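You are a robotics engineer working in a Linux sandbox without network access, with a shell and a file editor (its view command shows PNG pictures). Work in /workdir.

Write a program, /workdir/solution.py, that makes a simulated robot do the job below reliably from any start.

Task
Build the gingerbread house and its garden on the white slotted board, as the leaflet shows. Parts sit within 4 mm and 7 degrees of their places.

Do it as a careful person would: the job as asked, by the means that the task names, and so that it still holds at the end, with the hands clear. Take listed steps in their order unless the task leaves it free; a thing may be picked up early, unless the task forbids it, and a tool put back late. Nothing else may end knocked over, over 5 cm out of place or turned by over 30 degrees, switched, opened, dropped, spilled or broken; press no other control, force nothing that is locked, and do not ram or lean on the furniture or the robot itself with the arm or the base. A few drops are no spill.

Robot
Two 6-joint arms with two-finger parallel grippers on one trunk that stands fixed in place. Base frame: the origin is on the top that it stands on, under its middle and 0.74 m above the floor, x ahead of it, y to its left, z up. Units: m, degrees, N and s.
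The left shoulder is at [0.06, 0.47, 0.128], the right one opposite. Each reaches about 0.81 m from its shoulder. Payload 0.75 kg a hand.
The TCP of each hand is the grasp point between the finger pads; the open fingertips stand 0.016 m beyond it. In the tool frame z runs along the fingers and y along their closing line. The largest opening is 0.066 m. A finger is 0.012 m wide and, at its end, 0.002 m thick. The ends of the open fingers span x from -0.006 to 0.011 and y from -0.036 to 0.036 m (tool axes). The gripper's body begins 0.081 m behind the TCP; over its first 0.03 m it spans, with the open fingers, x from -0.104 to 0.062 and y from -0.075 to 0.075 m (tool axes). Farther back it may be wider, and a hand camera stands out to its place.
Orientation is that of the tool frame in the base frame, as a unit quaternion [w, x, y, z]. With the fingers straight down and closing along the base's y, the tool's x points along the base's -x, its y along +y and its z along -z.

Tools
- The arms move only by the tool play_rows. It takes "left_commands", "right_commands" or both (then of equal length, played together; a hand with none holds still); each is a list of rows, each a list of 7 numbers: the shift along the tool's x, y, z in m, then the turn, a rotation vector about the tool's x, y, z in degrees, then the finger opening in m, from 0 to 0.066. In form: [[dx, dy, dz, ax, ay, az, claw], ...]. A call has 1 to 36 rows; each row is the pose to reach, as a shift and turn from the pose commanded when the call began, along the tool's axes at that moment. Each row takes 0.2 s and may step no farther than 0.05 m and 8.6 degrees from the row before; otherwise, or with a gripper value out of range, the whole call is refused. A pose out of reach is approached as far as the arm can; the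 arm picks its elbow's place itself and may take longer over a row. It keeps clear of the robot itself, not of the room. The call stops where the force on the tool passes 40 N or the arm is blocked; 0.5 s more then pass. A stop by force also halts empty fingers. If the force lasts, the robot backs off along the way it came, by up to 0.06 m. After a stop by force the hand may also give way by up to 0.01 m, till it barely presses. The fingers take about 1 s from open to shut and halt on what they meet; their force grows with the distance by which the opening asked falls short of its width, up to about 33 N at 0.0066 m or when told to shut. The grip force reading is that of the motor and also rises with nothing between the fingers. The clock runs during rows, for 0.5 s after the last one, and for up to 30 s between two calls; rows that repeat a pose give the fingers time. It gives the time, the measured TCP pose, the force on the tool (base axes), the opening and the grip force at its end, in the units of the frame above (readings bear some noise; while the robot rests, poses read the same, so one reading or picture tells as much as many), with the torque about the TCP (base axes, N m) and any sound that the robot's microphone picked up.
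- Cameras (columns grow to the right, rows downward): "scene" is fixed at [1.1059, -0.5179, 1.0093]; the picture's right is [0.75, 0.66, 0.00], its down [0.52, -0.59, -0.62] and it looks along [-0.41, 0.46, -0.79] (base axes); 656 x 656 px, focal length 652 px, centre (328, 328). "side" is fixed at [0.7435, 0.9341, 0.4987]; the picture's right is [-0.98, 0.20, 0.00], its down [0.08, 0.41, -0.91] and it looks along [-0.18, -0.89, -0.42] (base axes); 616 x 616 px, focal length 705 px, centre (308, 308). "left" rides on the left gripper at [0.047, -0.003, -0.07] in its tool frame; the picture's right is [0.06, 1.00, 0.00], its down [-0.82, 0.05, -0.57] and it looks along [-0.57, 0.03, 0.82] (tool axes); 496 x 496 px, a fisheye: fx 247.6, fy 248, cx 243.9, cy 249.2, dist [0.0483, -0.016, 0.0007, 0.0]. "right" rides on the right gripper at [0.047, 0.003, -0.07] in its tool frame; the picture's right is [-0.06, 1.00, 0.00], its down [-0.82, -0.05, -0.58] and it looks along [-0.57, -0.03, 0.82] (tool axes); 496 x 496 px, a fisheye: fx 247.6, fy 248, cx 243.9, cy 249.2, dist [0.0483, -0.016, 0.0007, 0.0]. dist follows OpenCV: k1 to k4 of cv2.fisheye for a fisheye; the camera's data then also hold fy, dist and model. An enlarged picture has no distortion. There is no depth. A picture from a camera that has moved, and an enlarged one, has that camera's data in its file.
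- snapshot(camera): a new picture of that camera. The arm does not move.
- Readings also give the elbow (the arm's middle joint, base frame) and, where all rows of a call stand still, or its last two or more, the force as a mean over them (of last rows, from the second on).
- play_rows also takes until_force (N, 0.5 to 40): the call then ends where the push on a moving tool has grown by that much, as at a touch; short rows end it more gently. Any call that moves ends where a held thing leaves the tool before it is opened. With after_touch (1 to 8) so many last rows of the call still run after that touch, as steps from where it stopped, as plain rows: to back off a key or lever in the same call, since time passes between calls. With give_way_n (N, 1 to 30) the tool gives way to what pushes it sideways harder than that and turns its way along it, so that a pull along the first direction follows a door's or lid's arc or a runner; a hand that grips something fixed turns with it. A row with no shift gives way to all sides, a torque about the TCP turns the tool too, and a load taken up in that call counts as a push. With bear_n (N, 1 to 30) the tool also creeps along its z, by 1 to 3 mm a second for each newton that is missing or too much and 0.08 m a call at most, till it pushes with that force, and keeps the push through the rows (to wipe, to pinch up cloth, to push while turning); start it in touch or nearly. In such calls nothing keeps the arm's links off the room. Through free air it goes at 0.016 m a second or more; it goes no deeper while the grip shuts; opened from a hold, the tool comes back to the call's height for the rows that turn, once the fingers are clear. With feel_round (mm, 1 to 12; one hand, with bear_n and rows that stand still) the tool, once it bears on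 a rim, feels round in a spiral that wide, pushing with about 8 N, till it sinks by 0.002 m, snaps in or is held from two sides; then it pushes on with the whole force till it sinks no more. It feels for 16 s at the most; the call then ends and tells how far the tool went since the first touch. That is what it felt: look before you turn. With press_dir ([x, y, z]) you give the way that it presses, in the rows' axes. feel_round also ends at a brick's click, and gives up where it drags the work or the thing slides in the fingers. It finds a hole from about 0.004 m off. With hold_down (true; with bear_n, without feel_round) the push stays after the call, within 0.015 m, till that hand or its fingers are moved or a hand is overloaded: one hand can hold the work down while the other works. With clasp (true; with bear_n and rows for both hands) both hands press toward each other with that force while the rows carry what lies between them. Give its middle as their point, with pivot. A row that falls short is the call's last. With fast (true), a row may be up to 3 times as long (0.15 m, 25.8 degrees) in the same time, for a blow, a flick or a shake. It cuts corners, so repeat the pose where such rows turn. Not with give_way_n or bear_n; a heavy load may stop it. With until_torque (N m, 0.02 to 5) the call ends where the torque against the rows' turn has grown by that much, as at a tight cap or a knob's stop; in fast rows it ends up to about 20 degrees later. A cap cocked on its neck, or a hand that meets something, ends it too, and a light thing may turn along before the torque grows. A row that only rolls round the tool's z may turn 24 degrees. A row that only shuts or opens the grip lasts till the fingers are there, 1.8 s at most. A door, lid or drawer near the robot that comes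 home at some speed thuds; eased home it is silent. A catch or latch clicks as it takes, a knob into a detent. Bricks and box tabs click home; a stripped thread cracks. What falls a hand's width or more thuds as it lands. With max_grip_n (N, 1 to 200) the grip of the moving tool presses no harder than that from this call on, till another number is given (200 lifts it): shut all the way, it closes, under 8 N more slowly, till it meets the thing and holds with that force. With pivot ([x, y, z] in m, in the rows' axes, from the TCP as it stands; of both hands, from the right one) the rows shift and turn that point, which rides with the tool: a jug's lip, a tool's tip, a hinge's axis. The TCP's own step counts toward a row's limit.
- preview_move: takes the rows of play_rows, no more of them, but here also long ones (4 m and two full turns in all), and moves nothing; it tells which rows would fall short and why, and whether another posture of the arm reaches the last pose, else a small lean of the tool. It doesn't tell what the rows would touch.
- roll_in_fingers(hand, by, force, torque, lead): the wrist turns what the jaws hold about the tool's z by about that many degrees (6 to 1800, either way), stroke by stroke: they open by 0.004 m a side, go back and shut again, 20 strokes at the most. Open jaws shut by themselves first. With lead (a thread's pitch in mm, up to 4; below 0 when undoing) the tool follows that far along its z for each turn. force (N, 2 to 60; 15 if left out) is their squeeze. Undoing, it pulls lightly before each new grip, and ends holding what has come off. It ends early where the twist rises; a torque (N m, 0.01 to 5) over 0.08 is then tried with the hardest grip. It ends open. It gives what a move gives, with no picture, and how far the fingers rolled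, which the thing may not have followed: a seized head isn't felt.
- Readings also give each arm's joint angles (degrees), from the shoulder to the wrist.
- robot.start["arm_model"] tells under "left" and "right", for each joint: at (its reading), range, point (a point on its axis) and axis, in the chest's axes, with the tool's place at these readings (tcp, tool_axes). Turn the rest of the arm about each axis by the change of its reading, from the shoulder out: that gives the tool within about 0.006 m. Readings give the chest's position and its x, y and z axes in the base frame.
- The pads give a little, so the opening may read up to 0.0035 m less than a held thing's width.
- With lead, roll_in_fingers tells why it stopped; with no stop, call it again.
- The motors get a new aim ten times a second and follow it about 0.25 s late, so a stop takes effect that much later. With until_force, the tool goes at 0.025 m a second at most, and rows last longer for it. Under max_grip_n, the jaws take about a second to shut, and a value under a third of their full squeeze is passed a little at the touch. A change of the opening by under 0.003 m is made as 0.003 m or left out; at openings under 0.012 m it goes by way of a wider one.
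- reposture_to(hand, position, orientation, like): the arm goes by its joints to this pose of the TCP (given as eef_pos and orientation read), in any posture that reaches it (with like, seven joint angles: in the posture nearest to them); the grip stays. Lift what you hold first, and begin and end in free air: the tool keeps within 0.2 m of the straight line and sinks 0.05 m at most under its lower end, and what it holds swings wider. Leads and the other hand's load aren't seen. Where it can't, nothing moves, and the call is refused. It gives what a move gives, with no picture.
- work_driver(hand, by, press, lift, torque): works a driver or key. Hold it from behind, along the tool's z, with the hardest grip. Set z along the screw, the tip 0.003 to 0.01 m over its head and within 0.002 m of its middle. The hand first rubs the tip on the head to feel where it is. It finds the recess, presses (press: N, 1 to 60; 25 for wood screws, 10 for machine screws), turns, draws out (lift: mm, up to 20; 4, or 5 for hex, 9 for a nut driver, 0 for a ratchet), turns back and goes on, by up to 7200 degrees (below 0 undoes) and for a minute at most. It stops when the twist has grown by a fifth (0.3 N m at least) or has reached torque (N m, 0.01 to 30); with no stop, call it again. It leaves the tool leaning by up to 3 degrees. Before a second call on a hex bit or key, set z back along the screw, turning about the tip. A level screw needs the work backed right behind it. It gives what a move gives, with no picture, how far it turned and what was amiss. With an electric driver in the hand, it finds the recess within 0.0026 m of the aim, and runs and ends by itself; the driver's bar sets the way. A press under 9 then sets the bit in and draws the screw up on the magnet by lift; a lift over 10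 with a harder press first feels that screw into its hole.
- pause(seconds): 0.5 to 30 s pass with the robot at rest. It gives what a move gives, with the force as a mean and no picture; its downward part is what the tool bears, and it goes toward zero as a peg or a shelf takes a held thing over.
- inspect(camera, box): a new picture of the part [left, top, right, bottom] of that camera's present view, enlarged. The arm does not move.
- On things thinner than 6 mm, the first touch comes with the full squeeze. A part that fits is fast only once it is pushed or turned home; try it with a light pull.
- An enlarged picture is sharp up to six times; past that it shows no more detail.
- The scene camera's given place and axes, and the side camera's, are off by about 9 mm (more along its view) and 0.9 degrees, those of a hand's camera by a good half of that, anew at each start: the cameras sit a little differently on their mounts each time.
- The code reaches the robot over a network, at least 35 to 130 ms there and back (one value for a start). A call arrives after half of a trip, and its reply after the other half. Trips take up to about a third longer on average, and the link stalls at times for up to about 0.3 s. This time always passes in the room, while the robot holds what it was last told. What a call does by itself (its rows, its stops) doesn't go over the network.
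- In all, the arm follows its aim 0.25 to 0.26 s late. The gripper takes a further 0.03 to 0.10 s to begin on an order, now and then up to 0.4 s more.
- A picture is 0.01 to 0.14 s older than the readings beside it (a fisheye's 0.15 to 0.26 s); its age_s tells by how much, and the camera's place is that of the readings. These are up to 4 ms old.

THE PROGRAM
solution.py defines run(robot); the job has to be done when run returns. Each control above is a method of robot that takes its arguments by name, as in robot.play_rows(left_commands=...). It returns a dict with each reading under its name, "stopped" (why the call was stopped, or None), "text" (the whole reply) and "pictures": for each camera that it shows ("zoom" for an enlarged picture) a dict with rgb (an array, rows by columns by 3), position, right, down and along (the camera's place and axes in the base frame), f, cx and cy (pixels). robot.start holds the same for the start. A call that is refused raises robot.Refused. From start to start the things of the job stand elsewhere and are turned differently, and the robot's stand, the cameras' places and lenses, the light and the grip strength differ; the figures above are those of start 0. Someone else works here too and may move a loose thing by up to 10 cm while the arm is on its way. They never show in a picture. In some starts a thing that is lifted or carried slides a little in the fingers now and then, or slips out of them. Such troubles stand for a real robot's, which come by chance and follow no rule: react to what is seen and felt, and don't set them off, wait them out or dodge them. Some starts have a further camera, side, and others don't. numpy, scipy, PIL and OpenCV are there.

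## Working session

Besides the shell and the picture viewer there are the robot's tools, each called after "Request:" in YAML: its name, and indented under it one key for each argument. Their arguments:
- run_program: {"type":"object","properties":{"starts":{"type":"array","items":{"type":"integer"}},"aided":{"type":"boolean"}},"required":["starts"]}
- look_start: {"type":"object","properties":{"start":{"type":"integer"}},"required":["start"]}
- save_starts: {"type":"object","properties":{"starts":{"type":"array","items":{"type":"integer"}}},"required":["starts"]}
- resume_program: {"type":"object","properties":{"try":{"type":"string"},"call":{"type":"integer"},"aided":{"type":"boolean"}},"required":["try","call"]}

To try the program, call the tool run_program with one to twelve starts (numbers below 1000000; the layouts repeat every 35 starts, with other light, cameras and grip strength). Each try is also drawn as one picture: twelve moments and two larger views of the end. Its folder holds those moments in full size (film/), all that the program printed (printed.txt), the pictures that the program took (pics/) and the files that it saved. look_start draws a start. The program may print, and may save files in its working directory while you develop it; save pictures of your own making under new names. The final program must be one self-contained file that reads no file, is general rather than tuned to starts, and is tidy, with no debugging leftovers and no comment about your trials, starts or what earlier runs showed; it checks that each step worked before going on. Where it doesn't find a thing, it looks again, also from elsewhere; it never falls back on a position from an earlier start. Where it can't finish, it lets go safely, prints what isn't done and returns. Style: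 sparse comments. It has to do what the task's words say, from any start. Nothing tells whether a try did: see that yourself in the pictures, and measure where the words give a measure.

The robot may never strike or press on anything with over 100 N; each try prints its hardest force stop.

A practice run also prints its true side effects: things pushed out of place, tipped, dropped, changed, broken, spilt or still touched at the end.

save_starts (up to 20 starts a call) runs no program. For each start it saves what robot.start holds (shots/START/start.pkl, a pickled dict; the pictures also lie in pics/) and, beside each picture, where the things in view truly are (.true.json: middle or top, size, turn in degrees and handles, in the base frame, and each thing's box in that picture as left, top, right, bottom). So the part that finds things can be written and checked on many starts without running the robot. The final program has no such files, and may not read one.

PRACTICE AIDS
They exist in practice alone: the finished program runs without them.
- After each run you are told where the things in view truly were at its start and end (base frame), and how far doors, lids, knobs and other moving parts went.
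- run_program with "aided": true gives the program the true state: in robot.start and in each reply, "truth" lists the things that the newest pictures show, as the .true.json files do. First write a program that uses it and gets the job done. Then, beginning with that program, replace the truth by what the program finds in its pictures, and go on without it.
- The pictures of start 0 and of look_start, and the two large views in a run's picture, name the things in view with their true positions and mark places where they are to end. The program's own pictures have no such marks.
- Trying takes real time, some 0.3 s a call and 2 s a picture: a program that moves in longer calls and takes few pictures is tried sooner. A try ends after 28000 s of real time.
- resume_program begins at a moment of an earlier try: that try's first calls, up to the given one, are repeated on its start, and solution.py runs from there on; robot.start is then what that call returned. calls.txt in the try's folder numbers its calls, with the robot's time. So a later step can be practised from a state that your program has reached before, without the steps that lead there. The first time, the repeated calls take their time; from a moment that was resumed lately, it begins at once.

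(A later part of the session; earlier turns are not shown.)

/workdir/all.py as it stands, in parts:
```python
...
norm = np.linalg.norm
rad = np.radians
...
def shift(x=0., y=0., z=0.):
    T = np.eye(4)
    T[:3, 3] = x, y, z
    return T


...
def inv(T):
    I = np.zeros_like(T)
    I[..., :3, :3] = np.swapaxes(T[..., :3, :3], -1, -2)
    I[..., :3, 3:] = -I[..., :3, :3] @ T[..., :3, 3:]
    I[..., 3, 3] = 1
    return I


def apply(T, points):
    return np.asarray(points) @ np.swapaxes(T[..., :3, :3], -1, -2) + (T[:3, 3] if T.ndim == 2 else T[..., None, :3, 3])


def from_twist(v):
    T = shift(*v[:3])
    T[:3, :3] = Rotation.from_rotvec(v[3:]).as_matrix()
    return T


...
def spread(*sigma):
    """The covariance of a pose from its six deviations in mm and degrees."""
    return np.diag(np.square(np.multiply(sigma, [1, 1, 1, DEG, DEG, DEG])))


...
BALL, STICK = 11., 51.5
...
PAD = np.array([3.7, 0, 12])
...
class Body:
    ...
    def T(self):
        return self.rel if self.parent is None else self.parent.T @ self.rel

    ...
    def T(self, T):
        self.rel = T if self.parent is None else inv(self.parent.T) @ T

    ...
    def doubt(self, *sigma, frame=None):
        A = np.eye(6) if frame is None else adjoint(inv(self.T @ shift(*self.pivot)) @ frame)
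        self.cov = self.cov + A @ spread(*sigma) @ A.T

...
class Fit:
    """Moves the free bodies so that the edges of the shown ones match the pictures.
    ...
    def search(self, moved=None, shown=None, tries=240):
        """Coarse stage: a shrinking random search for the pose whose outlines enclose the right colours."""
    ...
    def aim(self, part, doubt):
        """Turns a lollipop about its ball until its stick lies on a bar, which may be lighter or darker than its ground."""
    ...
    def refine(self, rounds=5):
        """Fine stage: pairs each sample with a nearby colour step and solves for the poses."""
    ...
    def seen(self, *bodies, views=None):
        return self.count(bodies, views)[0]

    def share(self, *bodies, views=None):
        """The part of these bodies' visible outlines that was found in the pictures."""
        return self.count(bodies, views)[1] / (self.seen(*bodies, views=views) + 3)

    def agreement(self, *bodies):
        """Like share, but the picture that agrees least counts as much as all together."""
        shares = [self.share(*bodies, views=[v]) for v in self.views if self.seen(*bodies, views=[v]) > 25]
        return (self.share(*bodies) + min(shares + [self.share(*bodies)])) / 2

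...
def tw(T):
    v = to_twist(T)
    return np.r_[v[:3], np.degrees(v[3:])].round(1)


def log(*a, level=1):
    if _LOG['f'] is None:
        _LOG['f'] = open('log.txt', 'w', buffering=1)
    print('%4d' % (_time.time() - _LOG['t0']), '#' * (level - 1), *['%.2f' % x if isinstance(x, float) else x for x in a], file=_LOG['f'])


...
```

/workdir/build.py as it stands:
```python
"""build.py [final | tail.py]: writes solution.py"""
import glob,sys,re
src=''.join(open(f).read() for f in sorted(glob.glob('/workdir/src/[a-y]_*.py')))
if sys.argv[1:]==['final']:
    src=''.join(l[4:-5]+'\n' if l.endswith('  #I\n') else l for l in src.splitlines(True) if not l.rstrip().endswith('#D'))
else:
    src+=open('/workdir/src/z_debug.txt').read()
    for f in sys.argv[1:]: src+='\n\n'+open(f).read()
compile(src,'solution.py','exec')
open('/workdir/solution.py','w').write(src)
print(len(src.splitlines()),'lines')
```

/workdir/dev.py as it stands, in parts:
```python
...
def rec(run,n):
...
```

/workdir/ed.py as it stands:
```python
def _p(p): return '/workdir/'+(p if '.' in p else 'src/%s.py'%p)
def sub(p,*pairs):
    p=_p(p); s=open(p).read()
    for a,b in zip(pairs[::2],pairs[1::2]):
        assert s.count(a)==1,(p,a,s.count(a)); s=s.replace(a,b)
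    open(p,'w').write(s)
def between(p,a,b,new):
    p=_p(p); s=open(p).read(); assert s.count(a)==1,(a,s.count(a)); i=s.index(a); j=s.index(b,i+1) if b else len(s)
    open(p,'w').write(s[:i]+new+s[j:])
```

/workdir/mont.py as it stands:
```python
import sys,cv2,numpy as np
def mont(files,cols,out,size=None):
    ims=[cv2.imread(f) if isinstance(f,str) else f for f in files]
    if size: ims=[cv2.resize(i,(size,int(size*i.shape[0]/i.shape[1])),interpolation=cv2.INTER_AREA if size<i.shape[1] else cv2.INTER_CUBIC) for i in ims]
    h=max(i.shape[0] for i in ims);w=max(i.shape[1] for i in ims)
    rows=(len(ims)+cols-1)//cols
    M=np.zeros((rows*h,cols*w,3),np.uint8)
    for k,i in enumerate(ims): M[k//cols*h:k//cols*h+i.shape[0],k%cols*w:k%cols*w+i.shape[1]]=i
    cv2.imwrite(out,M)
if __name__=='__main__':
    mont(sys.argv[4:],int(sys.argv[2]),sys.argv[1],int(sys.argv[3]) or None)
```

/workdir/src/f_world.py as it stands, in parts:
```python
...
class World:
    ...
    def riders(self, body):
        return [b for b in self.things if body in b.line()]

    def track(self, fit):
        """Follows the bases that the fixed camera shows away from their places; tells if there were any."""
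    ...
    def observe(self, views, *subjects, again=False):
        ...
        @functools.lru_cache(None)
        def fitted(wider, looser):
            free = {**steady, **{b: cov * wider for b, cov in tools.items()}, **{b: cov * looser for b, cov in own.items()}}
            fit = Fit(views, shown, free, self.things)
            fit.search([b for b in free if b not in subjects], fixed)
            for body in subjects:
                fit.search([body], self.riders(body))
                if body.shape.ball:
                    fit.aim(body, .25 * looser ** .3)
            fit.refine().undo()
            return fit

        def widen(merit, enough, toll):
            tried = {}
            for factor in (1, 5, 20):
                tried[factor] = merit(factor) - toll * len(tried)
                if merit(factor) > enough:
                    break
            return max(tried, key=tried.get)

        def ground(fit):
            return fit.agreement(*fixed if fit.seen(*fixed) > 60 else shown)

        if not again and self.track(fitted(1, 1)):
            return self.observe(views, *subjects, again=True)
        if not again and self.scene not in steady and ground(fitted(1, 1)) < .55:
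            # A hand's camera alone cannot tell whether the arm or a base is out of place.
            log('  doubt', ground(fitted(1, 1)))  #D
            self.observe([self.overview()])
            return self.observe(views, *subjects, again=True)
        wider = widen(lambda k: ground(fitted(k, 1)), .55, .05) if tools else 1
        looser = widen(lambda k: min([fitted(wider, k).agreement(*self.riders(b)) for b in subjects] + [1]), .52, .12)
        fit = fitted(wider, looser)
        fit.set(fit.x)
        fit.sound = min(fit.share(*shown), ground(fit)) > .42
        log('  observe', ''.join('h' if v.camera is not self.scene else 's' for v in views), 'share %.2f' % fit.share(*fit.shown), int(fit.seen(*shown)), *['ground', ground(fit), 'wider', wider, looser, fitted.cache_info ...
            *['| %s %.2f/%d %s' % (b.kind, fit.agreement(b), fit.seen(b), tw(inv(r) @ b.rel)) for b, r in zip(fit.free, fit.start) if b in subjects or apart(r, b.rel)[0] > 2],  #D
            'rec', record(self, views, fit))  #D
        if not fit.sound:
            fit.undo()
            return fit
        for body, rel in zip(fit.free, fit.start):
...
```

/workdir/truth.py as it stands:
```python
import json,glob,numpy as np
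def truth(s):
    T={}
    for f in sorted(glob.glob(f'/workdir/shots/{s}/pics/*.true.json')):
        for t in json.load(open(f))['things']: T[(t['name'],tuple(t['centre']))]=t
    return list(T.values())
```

```bash
cd /workdir && cat > t59.py <<'E'
from dev import *
import re
for run,n,kind in [('030_start233',94,'blue lollipop'),('030_start224',89,'red lollipop'),('030_start226',14,'red lollipop'),('030_start227',14,'green lollipop'),('027_start217',104,'green lollipop'),('027_start277',83,'blue lollipop'),('025_start214',58,'red lollipop'),('025_start241',77,'blue lollipop'),('025_start242',13,'red lollipop')]:
    V,B,A,d=rec(run,n)
    line=[l for l in open('runs/%s/log.txt'%run) if l.rstrip().endswith('rec %d'%n)][0]
    v=np.array(re.search(kind+r' \S+ \[(.*?)\]',line)[1].split(),float); v[3:]=rad(v[3:])
    p=[b for b in B if b.kind==kind][0]
    tool=min(d['arms'].values(),key=lambda a:norm(a[0][:3,3]-p.centre))[0]
    T0=p.T@inv(from_twist(v))
    for k,s in ((1,1),(1,0),(.2,1),(5,1),(20,1)):
        p.T=T0; p.cov=np.zeros((6,6)); p.doubt(1.5,.2,1.5,3,5,3,frame=tool@shift(*PAD))
        fit=Fit(V,[p],{p:(p.cov+spread(.2,.2,.2,.2,.2,.2))*k},B)
        if s: fit.search([p],[p])
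        mid=apply(inv(tool)@p.T,(0,0,STICK))-PAD
        fit.aim(p,.25*k**.3); fit.refine()
        print(run,n,k,s,'%.2f'%fit.agreement(p),[ '%.2f/%d'%(fit.share(p,views=[v]),fit.seen(p,views=[v])) for v in V],tw(inv(T0)@p.T),apply(inv(tool)@T0,(0,0,STICK))-PAD,mid,apply(inv(tool)@p.T,(0,0,STICK))-PAD)
E
python3 t59.py | grep -v aim
```

```text
030_start233 94 1 1 0.56 ['0.77/53', '0.48/55'] [-3.7 -3.4 -2.9 -2.8  0.3  0. ] [ 0.5   0.03 -3.48] [-1.67  0.2   0.07] [-1.79  0.02  0.51]
030_start233 94 1 0 0.85 ['0.82/57', '0.92/36'] [ 0.7 -1.8  1.1 -2.   0.1 -0.5] [ 0.5   0.03 -3.48] [ 0.5   0.03 -3.48] [ 0.86  0.27 -4.72]
030_start233 94 0.2 1 0.82 ['0.78/57', '0.90/37'] [ 0.7 -1.9  1.  -2.2 -0.1 -0.1] [ 0.5   0.03 -3.48] [ 0.78  0.03 -2.86] [ 0.79  0.11 -4.55]
030_start233 94 5 1 0.47 ['0.71/52', '0.39/56'] [-4.  -3.5 -3.5 -2.6 -0.1 -0. ] [ 0.5   0.03 -3.48] [-2.76  0.41  1.84] [-2.29  0.12  1.37]
030_start233 94 20 1 0.48 ['0.82/52', '0.37/57'] [-4.  -3.5 -3.7 -2.6 -0.2  0.5] [ 0.5   0.03 -3.48] [-3.01  0.47  2.22] [-2.36  0.05  1.53]
030_start224 89 1 1 0.58 ['0.90/28', '0.45/28'] [-0.1 -2.4 -0.5 -2.3 -0.3 -0.1] [ 0.43 -0.01 -2.52] [-0.11 -0.06 -2.94] [-0.22 -0.04 -2.36]
030_start224 89 1 0 0.73 ['0.91/30', '0.42/23'] [-2.9  1.7 -0.4  2.3  2.9 -0.3] [ 0.43 -0.01 -2.52] [ 0.43 -0.01 -2.52] [-0.23 -0.01 -2.35]
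030_start224 89 0.2 1 0.71 ['0.91/30', '0.39/25'] [-1.4  0.  -0.5  0.4  1.2 -0.3] [ 0.43 -0.01 -2.52] [-0.11 -0.04 -2.86] [-0.27 -0.   -2.29]
030_start224 89 5 1 0.41 ['0.74/35', '0.30/41'] [ -3.4  -9.6   0.4 -10.4   3.6   0.5] [ 0.43 -0.01 -2.52] [-0.13 -0.12 -2.94] [-0.18 -0.02 -2.31]
030_start224 89 20 1 0.40 ['0.71/39', '0.29/39'] [ 32.4 -15.8  14.8 -21.1 -39.7   4.3] [ 0.43 -0.01 -2.52] [-0.09 -0.19 -2.93] [ 0.06 -0.11 -2.66]
030_start226 14 1 1 0.80 ['0.82/57', '0.77/32'] [-3.9  0.3 -0.3  1.   4.1 -0.6] [-0.    0.04 46.81] [-0.69  0.37 47.55] [-0.07  0.69 46.31]
030_start226 14 1 0 0.58 ['0.95/59', '0.41/43'] [ 3.5  6.5 -1.   5.5 -2.   0.6] [-0.    0.04 46.81] [-0.    0.04 46.81] [-1.09  0.56 49.15]
030_start226 14 0.2 1 0.75 ['0.83/56', '0.69/33'] [-2.7  0.4 -0.5  0.6  2.5  0.2] [-0.    0.04 46.81] [-0.54  0.36 47.  ] [-0.46  0.39 46.38]
030_start226 14 5 1 0.59 ['0.92/59', '0.45/44'] [ 2.7  5.8 -1.7  3.4  0.3  3.2] [-0.    0.04 46.81] [-0.89  0.4  48.27] [-1.6   0.69 51.01]
030_start226 14 20 1 0.63 ['0.95/58', '0.49/44'] [ 2.5  5.6 -2.4  1.8  2.2  6. ] [-0.    0.04 46.81] [-0.98  0.42 48.54] [-2.21  0.8  53.01]
030_start227 14 1 1 0.54 ['0.46/54', '0.80/41'] [-8.3 -0.5  0.6 -0.2  9.3  0. ] [-1.05  0.07  1.06] [-0.57  0.23  0.43] [-0.91  0.29  0.86]
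030_start227 14 1 0 0.59 ['0.54/51', '0.76/38'] [-5.2  1.6  0.2  2.   5.7 -0.8] [-1.05  0.07  1.06] [-1.05  0.07  1.06] [-0.91  0.26  0.85]
030_start227 14 0.2 1 0.55 ['0.52/51', '0.64/39'] [-5.2  1.6  0.2  2.   5.7 -0.2] [-1.05  0.07  1.06] [-0.58  0.13  0.49] [-0.89  0.16  0.83]
030_start227 14 5 1 0.50 ['0.42/54', '0.75/41'] [-8.5 -0.5  0.6 -0.3  9.5 -1.6] [-1.05  0.07  1.06] [-0.53  0.28  0.45] [-0.93  0.38  0.88]
030_start227 14 20 1 0.53 ['0.44/54', '0.80/41'] [-9.5  0.3  0.8  0.  10.7 -7. ] [-1.05  0.07  1.06] [-0.54  0.31  0.47] [-0.94  0.33  0.84]
027_start217 104 1 1 0.58 ['0.86/70', '0.50/99'] [ 5.2 -1.5  0.  -2.1 -5.1  0.3] [-1.39  0.53 44.79] [-0.94  1.05 44.98] [-1.37  1.04 45.35]
027_start217 104 1 0 0.87 ['0.92/72', '0.84/99'] [ 0.3 -0.  -0.2 -0.4  0.3  0.9] [-1.39  0.53 44.79] [-1.39  0.53 44.79] [-1.38  0.98 45.36]
027_start217 104 0.2 1 0.86 ['0.87/72', '0.84/99'] [ 1.  -0.1 -0.7 -0.5 -1.4  0.2] [-1.39  0.53 44.79] [-0.92  1.   44.94] [-0.58  0.81 44.63]
027_start217 104 5 1 0.87 ['0.93/72', '0.84/99'] [ 0.3 -0.  -0.2 -0.4  0.4  0.2] [-1.39  0.53 44.79] [-0.94  1.06 44.98] [-1.35  1.   45.39]
027_start217 104 20 1 0.73 ['0.91/71', '0.68/99'] [ 0.5 -0.1 -0.3 -0.6 -0.   0.2] [-1.39  0.53 44.79] [-0.93  1.05 45.  ] [-1.2   1.06 45.18]
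027_start277 83 1 1 0.65 ['0.85/50', '0.60/102'] [ 3.3 -2.9 -1.1 -2.7 -3.1  0.1] [-0.09  0.33 47.21] [-0.63  0.04 48.61] [-0.71 -0.02 48.43]
027_start277 83 1 0 0.83 ['0.83/49', '0.82/104'] [ 0.4  0.3 -1.1  0.9 -0.  -0.1] [-0.09  0.33 47.21] [-0.09  0.33 47.21] [-0.74  0.07 48.32]
027_start277 83 0.2 1 0.64 ['0.79/50', '0.60/101'] [ 3.3 -2.8 -1.  -2.5 -3.2  0.8] [-0.09  0.33 47.21] [-0.65  0.15 48.41] [-0.75  0.09 48.34]
027_start277 83 5 1 0.64 ['0.87/50', '0.59/102'] [ 3.3 -2.9 -1.1 -2.8 -3.1  0.7] [-0.09  0.33 47.21] [-0.62  0.04 48.63] [-0.71 -0.03 48.44]
027_start277 83 20 1 0.65 ['0.85/50', '0.60/102'] [ 3.3 -2.9 -1.1 -2.7 -3.1  0.1] [-0.09  0.33 47.21] [-0.64 -0.01 48.67] [-0.71 -0.04 48.44]
025_start214 58 1 1 0.77 ['0.89/34', '0.54/25'] [-0.   1.5 -0.4  1.6  0.2  0.1] [-1.11 -0.01  0.86] [-2.35  0.05  2.66] [-1.39 -0.07  1.18]
025_start214 58 1 0 0.64 ['0.89/34', '0.52/26'] [-0.   1.5 -0.4  1.6  0.1  0. ] [-1.11 -0.01  0.86] [-1.11 -0.01  0.86] [-1.38 -0.06  1.15]
025_start214 58 0.2 1 0.77 ['0.89/34', '0.54/25'] [ 0.   1.6 -0.3  1.7  0.1 -0. ] [-1.11 -0.01  0.86] [-1.64  0.01  1.34] [-1.35 -0.01  1.09]
025_start214 58 5 1 0.77 ['0.89/34', '0.54/25'] [-0.   1.5 -0.5  1.6  0.2  0.2] [-1.11 -0.01  0.86] [-2.96  0.06  3.78] [-1.43 -0.11  1.24]
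025_start214 58 20 1 0.78 ['0.89/35', '0.54/25'] [-0.   1.5 -0.4  1.5  0.2 -0.1] [-1.11 -0.01  0.86] [-3.46  0.03  4.48] [-1.42 -0.12  1.23]
025_start241 77 1 1 0.67 ['0.90/47', '0.59/66'] [-4.  -2.7 -0.6 -2.4  3.7 -0.1] [-0.76  0.02 -3.31] [-1.44 -0.2  -1.73] [-1.38  0.1  -2.28]
025_start241 77 1 0 0.85 ['0.90/48', '0.82/68'] [-3.5 -2.1  0.5 -2.5  4.   0.1] [-0.76  0.02 -3.31] [-0.76  0.02 -3.31] [-0.69 -0.03 -3.66]
025_start241 77 0.2 1 0.87 ['0.89/51', '0.85/69'] [-3.2 -1.8  0.5 -2.1  3.7 -0.1] [-0.76  0.02 -3.31] [-1.28 -0.03 -2.16] [-0.69 -0.03 -3.67]
025_start241 77 5 1 0.46 ['0.40/59', '0.59/63'] [ 3.9  4.6 -1.8  6.2 -6.3 -0.2] [-0.76  0.02 -3.31] [-1.5  -0.43 -1.52] [-1.85 -0.04 -0.39]
025_start241 77 20 1 0.47 ['0.40/59', '0.63/62'] [ 4.7  5.9 -1.5  7.8 -7.1 -0.1] [-0.76  0.02 -3.31] [-1.47 -0.45 -1.56] [-1.84  0.14 -0.43]
025_start242 13 1 1 0.66 ['0.71/59', '0.62/29'] [ 1.9 -0.   0.4  0.1 -0.9 -0.3] [0.78 0.03 2.18] [0.92 0.28 3.12] [1.38 0.09 3.17]
025_start242 13 1 0 0.64 ['0.71/59', '0.59/29'] [ 1.9 -0.   0.4  0.  -0.9 -0.2] [0.78 0.03 2.18] [0.78 0.03 2.18] [1.35 0.08 3.2 ]
025_start242 13 0.2 1 0.65 ['0.68/59', '0.62/29'] [ 1.8 -0.   0.5  0.  -1.2 -0.1] [0.78 0.03 2.18] [1.06 0.1  2.79] [1.43 0.05 2.82]
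025_start242 13 5 1 0.66 ['0.69/59', '0.62/29'] [ 1.9  0.   0.4  0.1 -0.8 -0.9] [0.78 0.03 2.18] [0.84 0.58 3.28] [1.33 0.15 3.27]
025_start242 13 20 1 0.68 ['0.74/59', '0.62/29'] [ 2.  -0.2  0.4  0.  -0.9 -3.2] [0.78 0.03 2.18] [0.74 0.71 3.39] [1.32 0.2  3.23]
```

```bash
cd /workdir && cp -r src src_bak11 && cat > p.py <<'E'
from ed import *
sub('f_world',"def fitted(wider, looser):","def fitted(wider, looser, coarse=True):")
sub('f_world',"""                fit.search([body], self.riders(body))
                if body.shape.ball:""","""                if coarse:
                    fit.search([body], self.riders(body))
                if body.shape.ball:""")
sub('f_world',"""        if not again and self.track(fitted(1, 1)):""","""        def match(fit):
            return min([fit.agreement(*self.riders(b)) for b in subjects] + [1])

        def best(looser):
            # The search by colour takes a shaded ball for a smaller one, so a fit without it may be better.
            fit = fitted(wider, looser)
            doubtful = looser == 1 and match(fit) < .78 and any(b.shape.ball for b in subjects)
            return max(fit, fitted(wider, 1, False), key=match) if doubtful else fit

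        if not again and self.track(fitted(1, 1)):""")
sub('f_world',"""        looser = widen(lambda k: min([fitted(wider, k).agreement(*self.riders(b)) for b in subjects] + [1]), .52, .12)
        fit = fitted(wider, looser)
""","""        looser = widen(lambda k: match(best(k)), .52, .12)
        fit = best(looser)
""")
E
python3 p.py && diff src/f_world.py src_bak11/f_world.py; cat simall.sh; cat sim.py | head -80
```

```text
75c75
<         def fitted(wider, looser, coarse=True):
---
>         def fitted(wider, looser):
80,81c80
<                 if coarse:
<                     fit.search([body], self.riders(body))
---
>                 fit.search([body], self.riders(body))
98,106d96
<         def match(fit):
<             return min([fit.agreement(*self.riders(b)) for b in subjects] + [1])
< 
<         def best(looser):
<             # The search by colour takes a shaded ball for a smaller one, so a fit without it may be better.
<             fit = fitted(wider, looser)
<             doubtful = looser == 1 and match(fit) < .78 and any(b.shape.ball for b in subjects)
<             return max(fit, fitted(wider, 1, False), key=match) if doubtful else fit
< 
115,116c105,106
<         looser = widen(lambda k: match(best(k)), .52, .12)
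<         fit = best(looser)
---
>         looser = widen(lambda k: min([fitted(wider, k).agreement(*self.riders(b)) for b in subjects] + [1]), .52, .12)
>         fit = fitted(wider, looser)
#!/bin/bash
# simall.sh cp... : dry runs, two at a time
printf '%s\n' "$@" | xargs -P2 -I{} sh -c 'python3 sim.py {} > v/sim_$(echo {} | tr "/" "_").txt 2>&1'
for a in "$@"; do grep -h -E "${G:-=====|rows|Error|Interrupted:|Awkward:|Failed:|TOUCH|ASIDE|FETCH.*(lolli|chim)|bench}" v/sim_$(echo $a | tr "/" "_").txt | sed -E 's/ +/ /g; s/ lollipop//; s/\. / /g; s/\[ /[/g' | cut -c1-110; done
# kinematic dry run: sim.py START | checkpoint.pkl
from dev import *
class Fake:
    class Refused(Exception): pass
    def __init__(s,n): s.start=start(n)
def perfect(job):
    rows=[0]
    class F:
        sound=True; views=[0,0]
        def share(s,*a,**k): return 1.
        def seen(s,*a,**k): return 99
    job.observe=lambda *a:F(); job.glance=job.overview=job.zoom=lambda *a:None; job.robot.n=0; job.lost=[]
    def lose(p):
        if p.parent is None:
            T=p.T; d=T[:3,2]*[1,1,0]
            if p.kind in LOLLIPOPS: p.T=shift(*apply(T,(0,0,STICK))[:2],BALL)@turn(2,np.arctan2(d[1],d[0]))@turn(1,rad(80.3))@shift(z=-STICK)
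            else: p.T=shift(*T[:2,3])@turn(2,yaw_of(T))
    job.lose=lose; job.hunt=lambda *a:None; job.tell_sides=job.audit=lambda *a:None; job.scrutinise=lambda a,p,S:job.sits(p,S); job.inspect=lambda a,*k:job.withdraw(a); job.persist=lambda f,*a:f(*a)
    for arm in job.arms.values():
        def follow(path,opening=None,touching=False,force=None,arm=arm):
            if not touching:
                c=room(arm,np.array(path),job.others(arm.held),arm.width if opening is None else np.ravel(opening)[0],5,arm.held)[3:]
                if len(c) and c.min()<0: print('      TOUCH %.1f'%c.min(),c.argmin(),len(c),traceback.extract_stack()[-3].name)
            rows[0]+=len(path); arm.locate(np.array(path[-1])); arm.aim=arm.q
            if opening is not None: arm.opening=np.ravel(opening)[-1]; arm.width=arm.width if arm.held else arm.opening
        def grip(o,arm=arm,**k): arm.width=o if o else sys._getframe(1).f_locals.get('width',0); arm.opening=o
        arm.follow=follow; arm.grip=grip; arm.in_step=True
    return rows
import dev
_log=dev.log
def _flog(*a,level=1):
    if level==1 and str(a[0])[:2]!='  ' and a[0]!='RESULT' or a[0]=='  detour': _log(*a)
dev.log=_flog
for a in sys.argv[1:]:
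    print('=====',a)
    if a.isdigit():
        job=Job(Fake(int(a))); B=job.things=true_world(int(a)); B.append(Body('leaflet',at(min(300,B[0].T[0,3]-160),0)))
        h,g=[job.named(k)[0] for k in RACK_SEATS]
        B+=[Body('roof',h.T@at(90,-70,14,70),h),Body('roof',h.T@at(110,80,14,10),h),Body('chimney',h.T@at(20,-40,14,30),h),Body('blue lollipop',g.T@at(-26,0,5),g),
            Body('red lollipop',g.T@at(0,170,2.7,100)@turn(1,rad(81))),Body('green lollipop',g.T@at(-130,0,2.7,10)@turn(1,rad(-81)))]
        job.home={b:b.T for b in job.named(*BASES)}
    else: job=restore(Counter(Fake(0)),a)
    rows=perfect(job); job.sits=lambda p,S: astray(p,job.named('board')[0].T@S)[0]<9
    if os.environ.get('FAST'):
        def step(arm,steps):
            i=job.open_steps(steps)[0]; k,S=STEPS[i]; b=job.named('board')[0]
            if i in (0,9): print('   AT', round(float(miss(b.T,job.benches[arm]))), tw(b.T)[[0,1,5]]-tw(job.benches[arm])[[0,1,5]])
            p=([p for p in job.named(k) if p not in job.built.values()]+[Body(k,S)])[0]; p.parent,p.rel=b,S; job.built[i]=p
        job.step=step
    if os.environ.get('NOISE'):
        rng=np.random.default_rng(int(os.environ['NOISE'])+int(a) if a.isdigit() else 0); push=job.push
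        def noisy(base,arm,frame,tool,stroke,standoff):
            n=(base.T@frame)[:2,0]; k=norm(stroke)/180; push(base,arm,frame,tool,stroke,standoff)
            lat=stroke-n*(stroke@n)
            base.T=shift(*(-.2*lat-.05*stroke+k*rng.normal(0,7)*np.array([-n[1],n[0]])))@base.T@turn(2,rad(rng.normal(0,5)*k))
        job.push=noisy
    try: job.work()
    except Exception: print(traceback.format_exc()[-700:])
    print('rows',rows,[round(float(apart(b.T,job.home[b])[0])) for b in job.home],[round(float(miss(b.T,job.home[b]))) for b in job.home])
```

```bash
cd /workdir && time FAST=1 G='=====|rows|Error|Interrupted:|Awkward:|Failed:|TOUCH|ASIDE|FETCH' ./simall.sh $(ls runs/030_*/cp_survey.pkl runs/027_*/cp_survey.pkl) 2>&1 | tail -120
```

```text
 14 ASIDE green 31.15 table [290 520 7.33] tilt 60.00 [-1.73 0 52.5 ]
AttributeError: 'Job' object has no attribute 'unseen'
rows [1106] [1, 4, 4] [3, 7, 6]
===== runs/027_start216/cp_survey.pkl
 13 ASIDE blue 30.86 table [290 200 7.33] tilt 80.00 [1.97 -0 51.15]
AttributeError: 'Job' object has no attribute 'unseen'
rows [1274] [2, 4, 4] [13, 7, 6]
===== runs/027_start217/cp_survey.pkl
 10 ASIDE red 31.24 table [300 250 7.33] tilt 70.00 [-1.88 0 52.18]
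 12 FETCH roof 4.12 inf [-0 0 15.] tilt 40.00
 14 ASIDE green 31.72 table [280 320 7.33] tilt 80.00 [1.97 -0 51.15]
AttributeError: 'Job' object has no attribute 'unseen'
rows [1077] [2, 0, 17] [19, 0, 20]
===== runs/027_start218/cp_survey.pkl
 8 ASIDE blue 30.77 table [260 220 7.33] tilt 70.00 [-1.88 0 52.18]
 10 ASIDE red 33.10 table [290 360 7.33] tilt 80.00 [-1.97 0 51.85]
 11 FETCH roof 1.11 inf [0 0 15.] tilt 0.00
AttributeError: 'Job' object has no attribute 'unseen'
rows [1088] [2, 4, 3] [5, 10, 4]
===== runs/027_start219/cp_survey.pkl
 10 ASIDE red 34.02 table [290 520 7.33] tilt 60.00 [-1.22 -1.22 52.5 ]
 11 ASIDE green 31.66 table [290 320 7.33] tilt 70.00 [-1.88 0 52.18]
 12 FETCH roof 3.42 inf [0 0 15.] tilt 30.00
 13 FETCH chimney 9.79 3.59 [0 0 24.] tilt 70.00
 13 ASIDE chimney 3.59 table [270 -220 12.6] tilt 90.00 [0 0 21.]
 14 FETCH chimney 2.33 inf [0 0 21.] tilt 50.00
 16 ASIDE blue 31.27 table [290 400 7.33] tilt 70.00 [-1.88 0 52.18]
AttributeError: 'Job' object has no attribute 'unseen'
rows [1539] [1, 0, 0] [3, 0, 7]
===== runs/027_start220/cp_survey.pkl
 9 ASIDE red 32.22 table [300 440 7.33] tilt 60.00 [-1.67 -0.45 52.5 ]
 10 FETCH roof 2.35 inf [0 0 15.] tilt 20.00
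AttributeError: 'Job' object has no attribute 'unseen'
rows [1008] [2, 1, 0] [17, 7, 20]
===== runs/027_start221/cp_survey.pkl
 11 ASIDE green 30.59 table [300 200 7.33] tilt 80.00 [1.97 -0 51.15]
AttributeError: 'Job' object has no attribute 'unseen'
rows [865] [0, 2, 1] [0, 3, 5]
===== runs/027_start222/cp_survey.pkl
 9 ASIDE blue 31.22 table [270 300 7.33] tilt 70.00 [-1.88 0 52.18]
 11 ASIDE red 34.98 table [290 240 7.33] tilt 70.00 [-1.88 0 52.18]
AttributeError: 'Job' object has no attribute 'unseen'
rows [1001] [7, 5, 5] [9, 17, 7]
===== runs/027_start277/cp_survey.pkl
 9 ASIDE red 31.26 table [260 220 7.33] tilt 80.00 [-1.97 0 51.85]
 12 FETCH chimney 9.76 5.34 [0 0 24.] tilt 70.00
 12 ASIDE chimney 5.34 table [270 -410 12.6] tilt 90.00 [0 0 18.]
 13 FETCH chimney 2.38 inf [0 0 21.] tilt 40.00
 17 ASIDE blue 33.21 table [270 300 7.33] tilt 110.00 [-1.82 0.49 50.82]
 18 ASIDE green 31.98 table [290 520 7.33] tilt 80.00 [1.97 -0 51.15]
AttributeError: 'Job' object has no attribute 'unseen'
rows [1682] [4, 3, 1] [5, 17, 25]
===== runs/027_start308/cp_survey.pkl
 2 ASIDE blue 32.97 table [310 400 7.33] tilt 110.00 [-1.88 0 50.82]
 4 FETCH chimney 2.25 inf [0 0 21.] tilt 40.00
 5 ASIDE green 31.47 table [300 520 7.33] tilt 60.00 [-1.67 -0.45 52.5 ]
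AttributeError: 'Job' object has no attribute 'unseen'
rows [1037] [5, 3, 7] [32, 7, 23]
===== runs/030_start223/cp_survey.pkl
 3 FETCH roof 1.75 inf [0 0 15.] tilt 10.00
 5 ASIDE red 30.73 table [230 200 7.33] tilt 70.00 [-1.82 -0.49 52.18]
 6 ASIDE green 31.23 table [280 300 7.33] tilt 80.00 [1.97 -0 51.15]
rows [948] [0, 1, 3] [0, 7, 3]
===== runs/030_start224/cp_survey.pkl
 5 ASIDE red 31.49 table [270 300 7.33] tilt 70.00 [-1.82 0.49 52.18]
 6 FETCH roof 1.14 inf [0 0 15.] tilt 0.00
rows [858] [4, 1, 6] [22, 6, 7]
===== runs/030_start225/cp_survey.pkl
 10 ASIDE blue 31.99 table [230 260 7.33] tilt 70.00 [-1.88 0 52.18]
 10 ASIDE red 31.00 table [290 360 7.33] tilt 60.00 [-1.73 0 52.5 ]
 13 FETCH chimney 9.77 6.22 [0 0 24.] tilt 70.00
 13 ASIDE chimney 6.22 table [260 -380 12.6] tilt 90.00 [0 -0 18.]
 13 FETCH chimney 2.97 inf [0 0 24.] tilt 40.00
rows [1434] [1, 2, 8] [2, 8, 25]
===== runs/030_start226/cp_survey.pkl
 8 ASIDE blue 31.74 table [290 320 7.33] tilt 70.00 [-1.88 0 52.18]
 10 ASIDE red 34.96 table [290 400 7.33] tilt 90.00 [-1.73 -1 51.5 ]
rows [1143] [7, 2, 9] [10, 2, 9]
===== runs/030_start227/cp_survey.pkl
 10 ASIDE red 36.32 table [290 520 7.33] tilt 60.00 [-1.73 0 52.5 ]
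 12 ASIDE green 36.07 table [290 380 7.33] tilt 110.00 [-1.63 -0.94 50.82]
 13 FETCH roof 1.62 inf [0 0 15.] tilt 10.00
 14 FETCH chimney 1.61 inf [0 0 21.] tilt 10.00
 16 ASIDE blue 30.75 table [310 240 7.33] tilt 70.00 [-1.88 0 52.18]
rows [1368] [1, 3, 4] [2, 6, 7]
===== runs/030_start228/cp_survey.pkl
 11 ASIDE blue 31.69 table [280 400 7.33] tilt 60.00 [-1.73 0 52.5 ]
 12 ASIDE red 33.43 table [300 460 7.33] tilt 90.00 [-1.93 -0.52 51.5 ]
 13 FETCH roof 4.07 inf [0 0 15.] tilt 40.00
rows [1047] [0, 0, 0] [0, 0, 6]
===== runs/030_start229/cp_survey.pkl
 4 ASIDE red 33.21 table [290 320 7.33] tilt 80.00 [1.97 -0 51.15]
 5 FETCH roof 1.04 inf [0 0 15.] tilt 0.00
 8 ASIDE blue 31.99 table [230 290 7.33] tilt 70.00 [-1.88 0 52.18]
 9 ASIDE green 31.58 table [290 520 7.33] tilt 70.00 [-1.88 0 52.18]
rows [1007] [3, 0, 4] [8, 7, 23]
===== runs/030_start230/cp_survey.pkl
 9 ASIDE blue 32.81 table [250 270 7.33] tilt 70.00 [-1.63 -0.94 52.18]
 11 ASIDE red 36.38 table [290 520 7.33] tilt 90.00 [-1.41 1.41 51.5 ]
 13 ASIDE green 31.04 table [260 360 7.33] tilt 60.00 [-1.73 0 52.5 ]
rows [1236] [7, 2, 2] [17, 3, 22]
===== runs/030_start231/cp_survey.pkl
 10 ASIDE red 31.25 table [260 220 7.33] tilt 80.00 [-1.97 0 51.85]
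 11 ASIDE green 35.39 table [260 320 7.33] tilt 70.00 [-1.63 0.94 52.18]
 12 ASIDE chimney 31.05 table [260 -520 12.6] tilt 110.00 [0 0 21.]
 14 ASIDE blue 31.23 table [230 160 7.33] tilt 80.00 [1.97 -0 51.15]
rows [1261] [0, 8, 4] [0, 10, 5]
===== runs/030_start232/cp_survey.pkl
 9 ASIDE blue 33.21 table [300 350 7.33] tilt 70.00 [-1.88 0 52.18]
 10 FETCH roof 3.29 inf [0 0 15.] tilt 30.00
 12 ASIDE green 31.00 table [240 240 7.33] tilt 60.00 [-1.73 0 52.5 ]
rows [1053] [1, 0, 1] [10, 0, 5]
===== runs/030_start233/cp_survey.pkl
 9 ASIDE blue 31.69 table [260 220 7.33] tilt 90.00 [-2 0 51.5]
 11 ASIDE red 31.08 table [260 310 7.33] tilt 70.00 [-1.88 0 52.18]
rows [985] [4, 2, 3] [21, 5, 4]
===== runs/030_start234/cp_survey.pkl
 5 ASIDE green 30.88 table [320 320 7.33] tilt 70.00 [-1.88 0 52.18]
 7 ASIDE red 31.59 table [320 520 7.33] tilt 80.00 [1.97 -0 51.15]
rows [1093] [1, 1, 1] [2, 12, 11]
real	2m58.223s
user	5m45.436s
sys	0m3.203s
```

```bash
cd /workdir && python3 build.py x3.py && cat x3.py && tail -30 solution.py
```

```text
2634 lines
RESUME = None
_LOG.update(limit=12, row=5, budget=6000)


def run(robot):
    try:
        robot = Counter(robot)
        job = restore(robot, RESUME) if RESUME else Job(robot)
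        job.work()
        job.report()
    except Exception:
        log(traceback.format_exc()); print(traceback.format_exc()[-200:])
def troubled(job, action, trouble):
    log('TROUBLE', action.__name__, repr(trouble)[:300], getattr(trouble.args[0], 'kind', ''), 'call', job.robot.n, 'at', [f.name for f in traceback.extract_tb(trouble.__traceback__)][1:])
    checkpoint(job, 'trouble%d' % job.robot.n)
    _LOG['troubles'] = _LOG.get('troubles', 0) + 1
    if _LOG['troubles'] >= _LOG.get('limit', 99) or job.setbacks >= _LOG.get('row', 99) or _time.time() - _LOG['t0'] > _LOG.get('budget', 1e9):
        raise Abort()


def restore(robot, path):
    class U(pickle.Unpickler):
        def persistent_load(self, i):
            return robot if i[0] == 'robot' else globals()[i[1]] if i[0] == 'class' else (list(SHAPES.values()) + FINGERS + PALM + LINKS)[i[1]]
    robot.n, state = U(open(path, 'rb')).load()
    job = Job.__new__(Job); lens = state.pop('lens'); job.__dict__.update(state)
    job.whole = View(dict(rgb=np.zeros((*lens['size'][::-1], 3)), **lens), job.scene)
    return job


RESUME = None
_LOG.update(limit=12, row=5, budget=6000)


def run(robot):
    try:
        robot = Counter(robot)
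        job = restore(robot, RESUME) if RESUME else Job(robot)
        job.work()
        job.report()
    except Exception:
        log(traceback.format_exc()); print(traceback.format_exc()[-200:])
```

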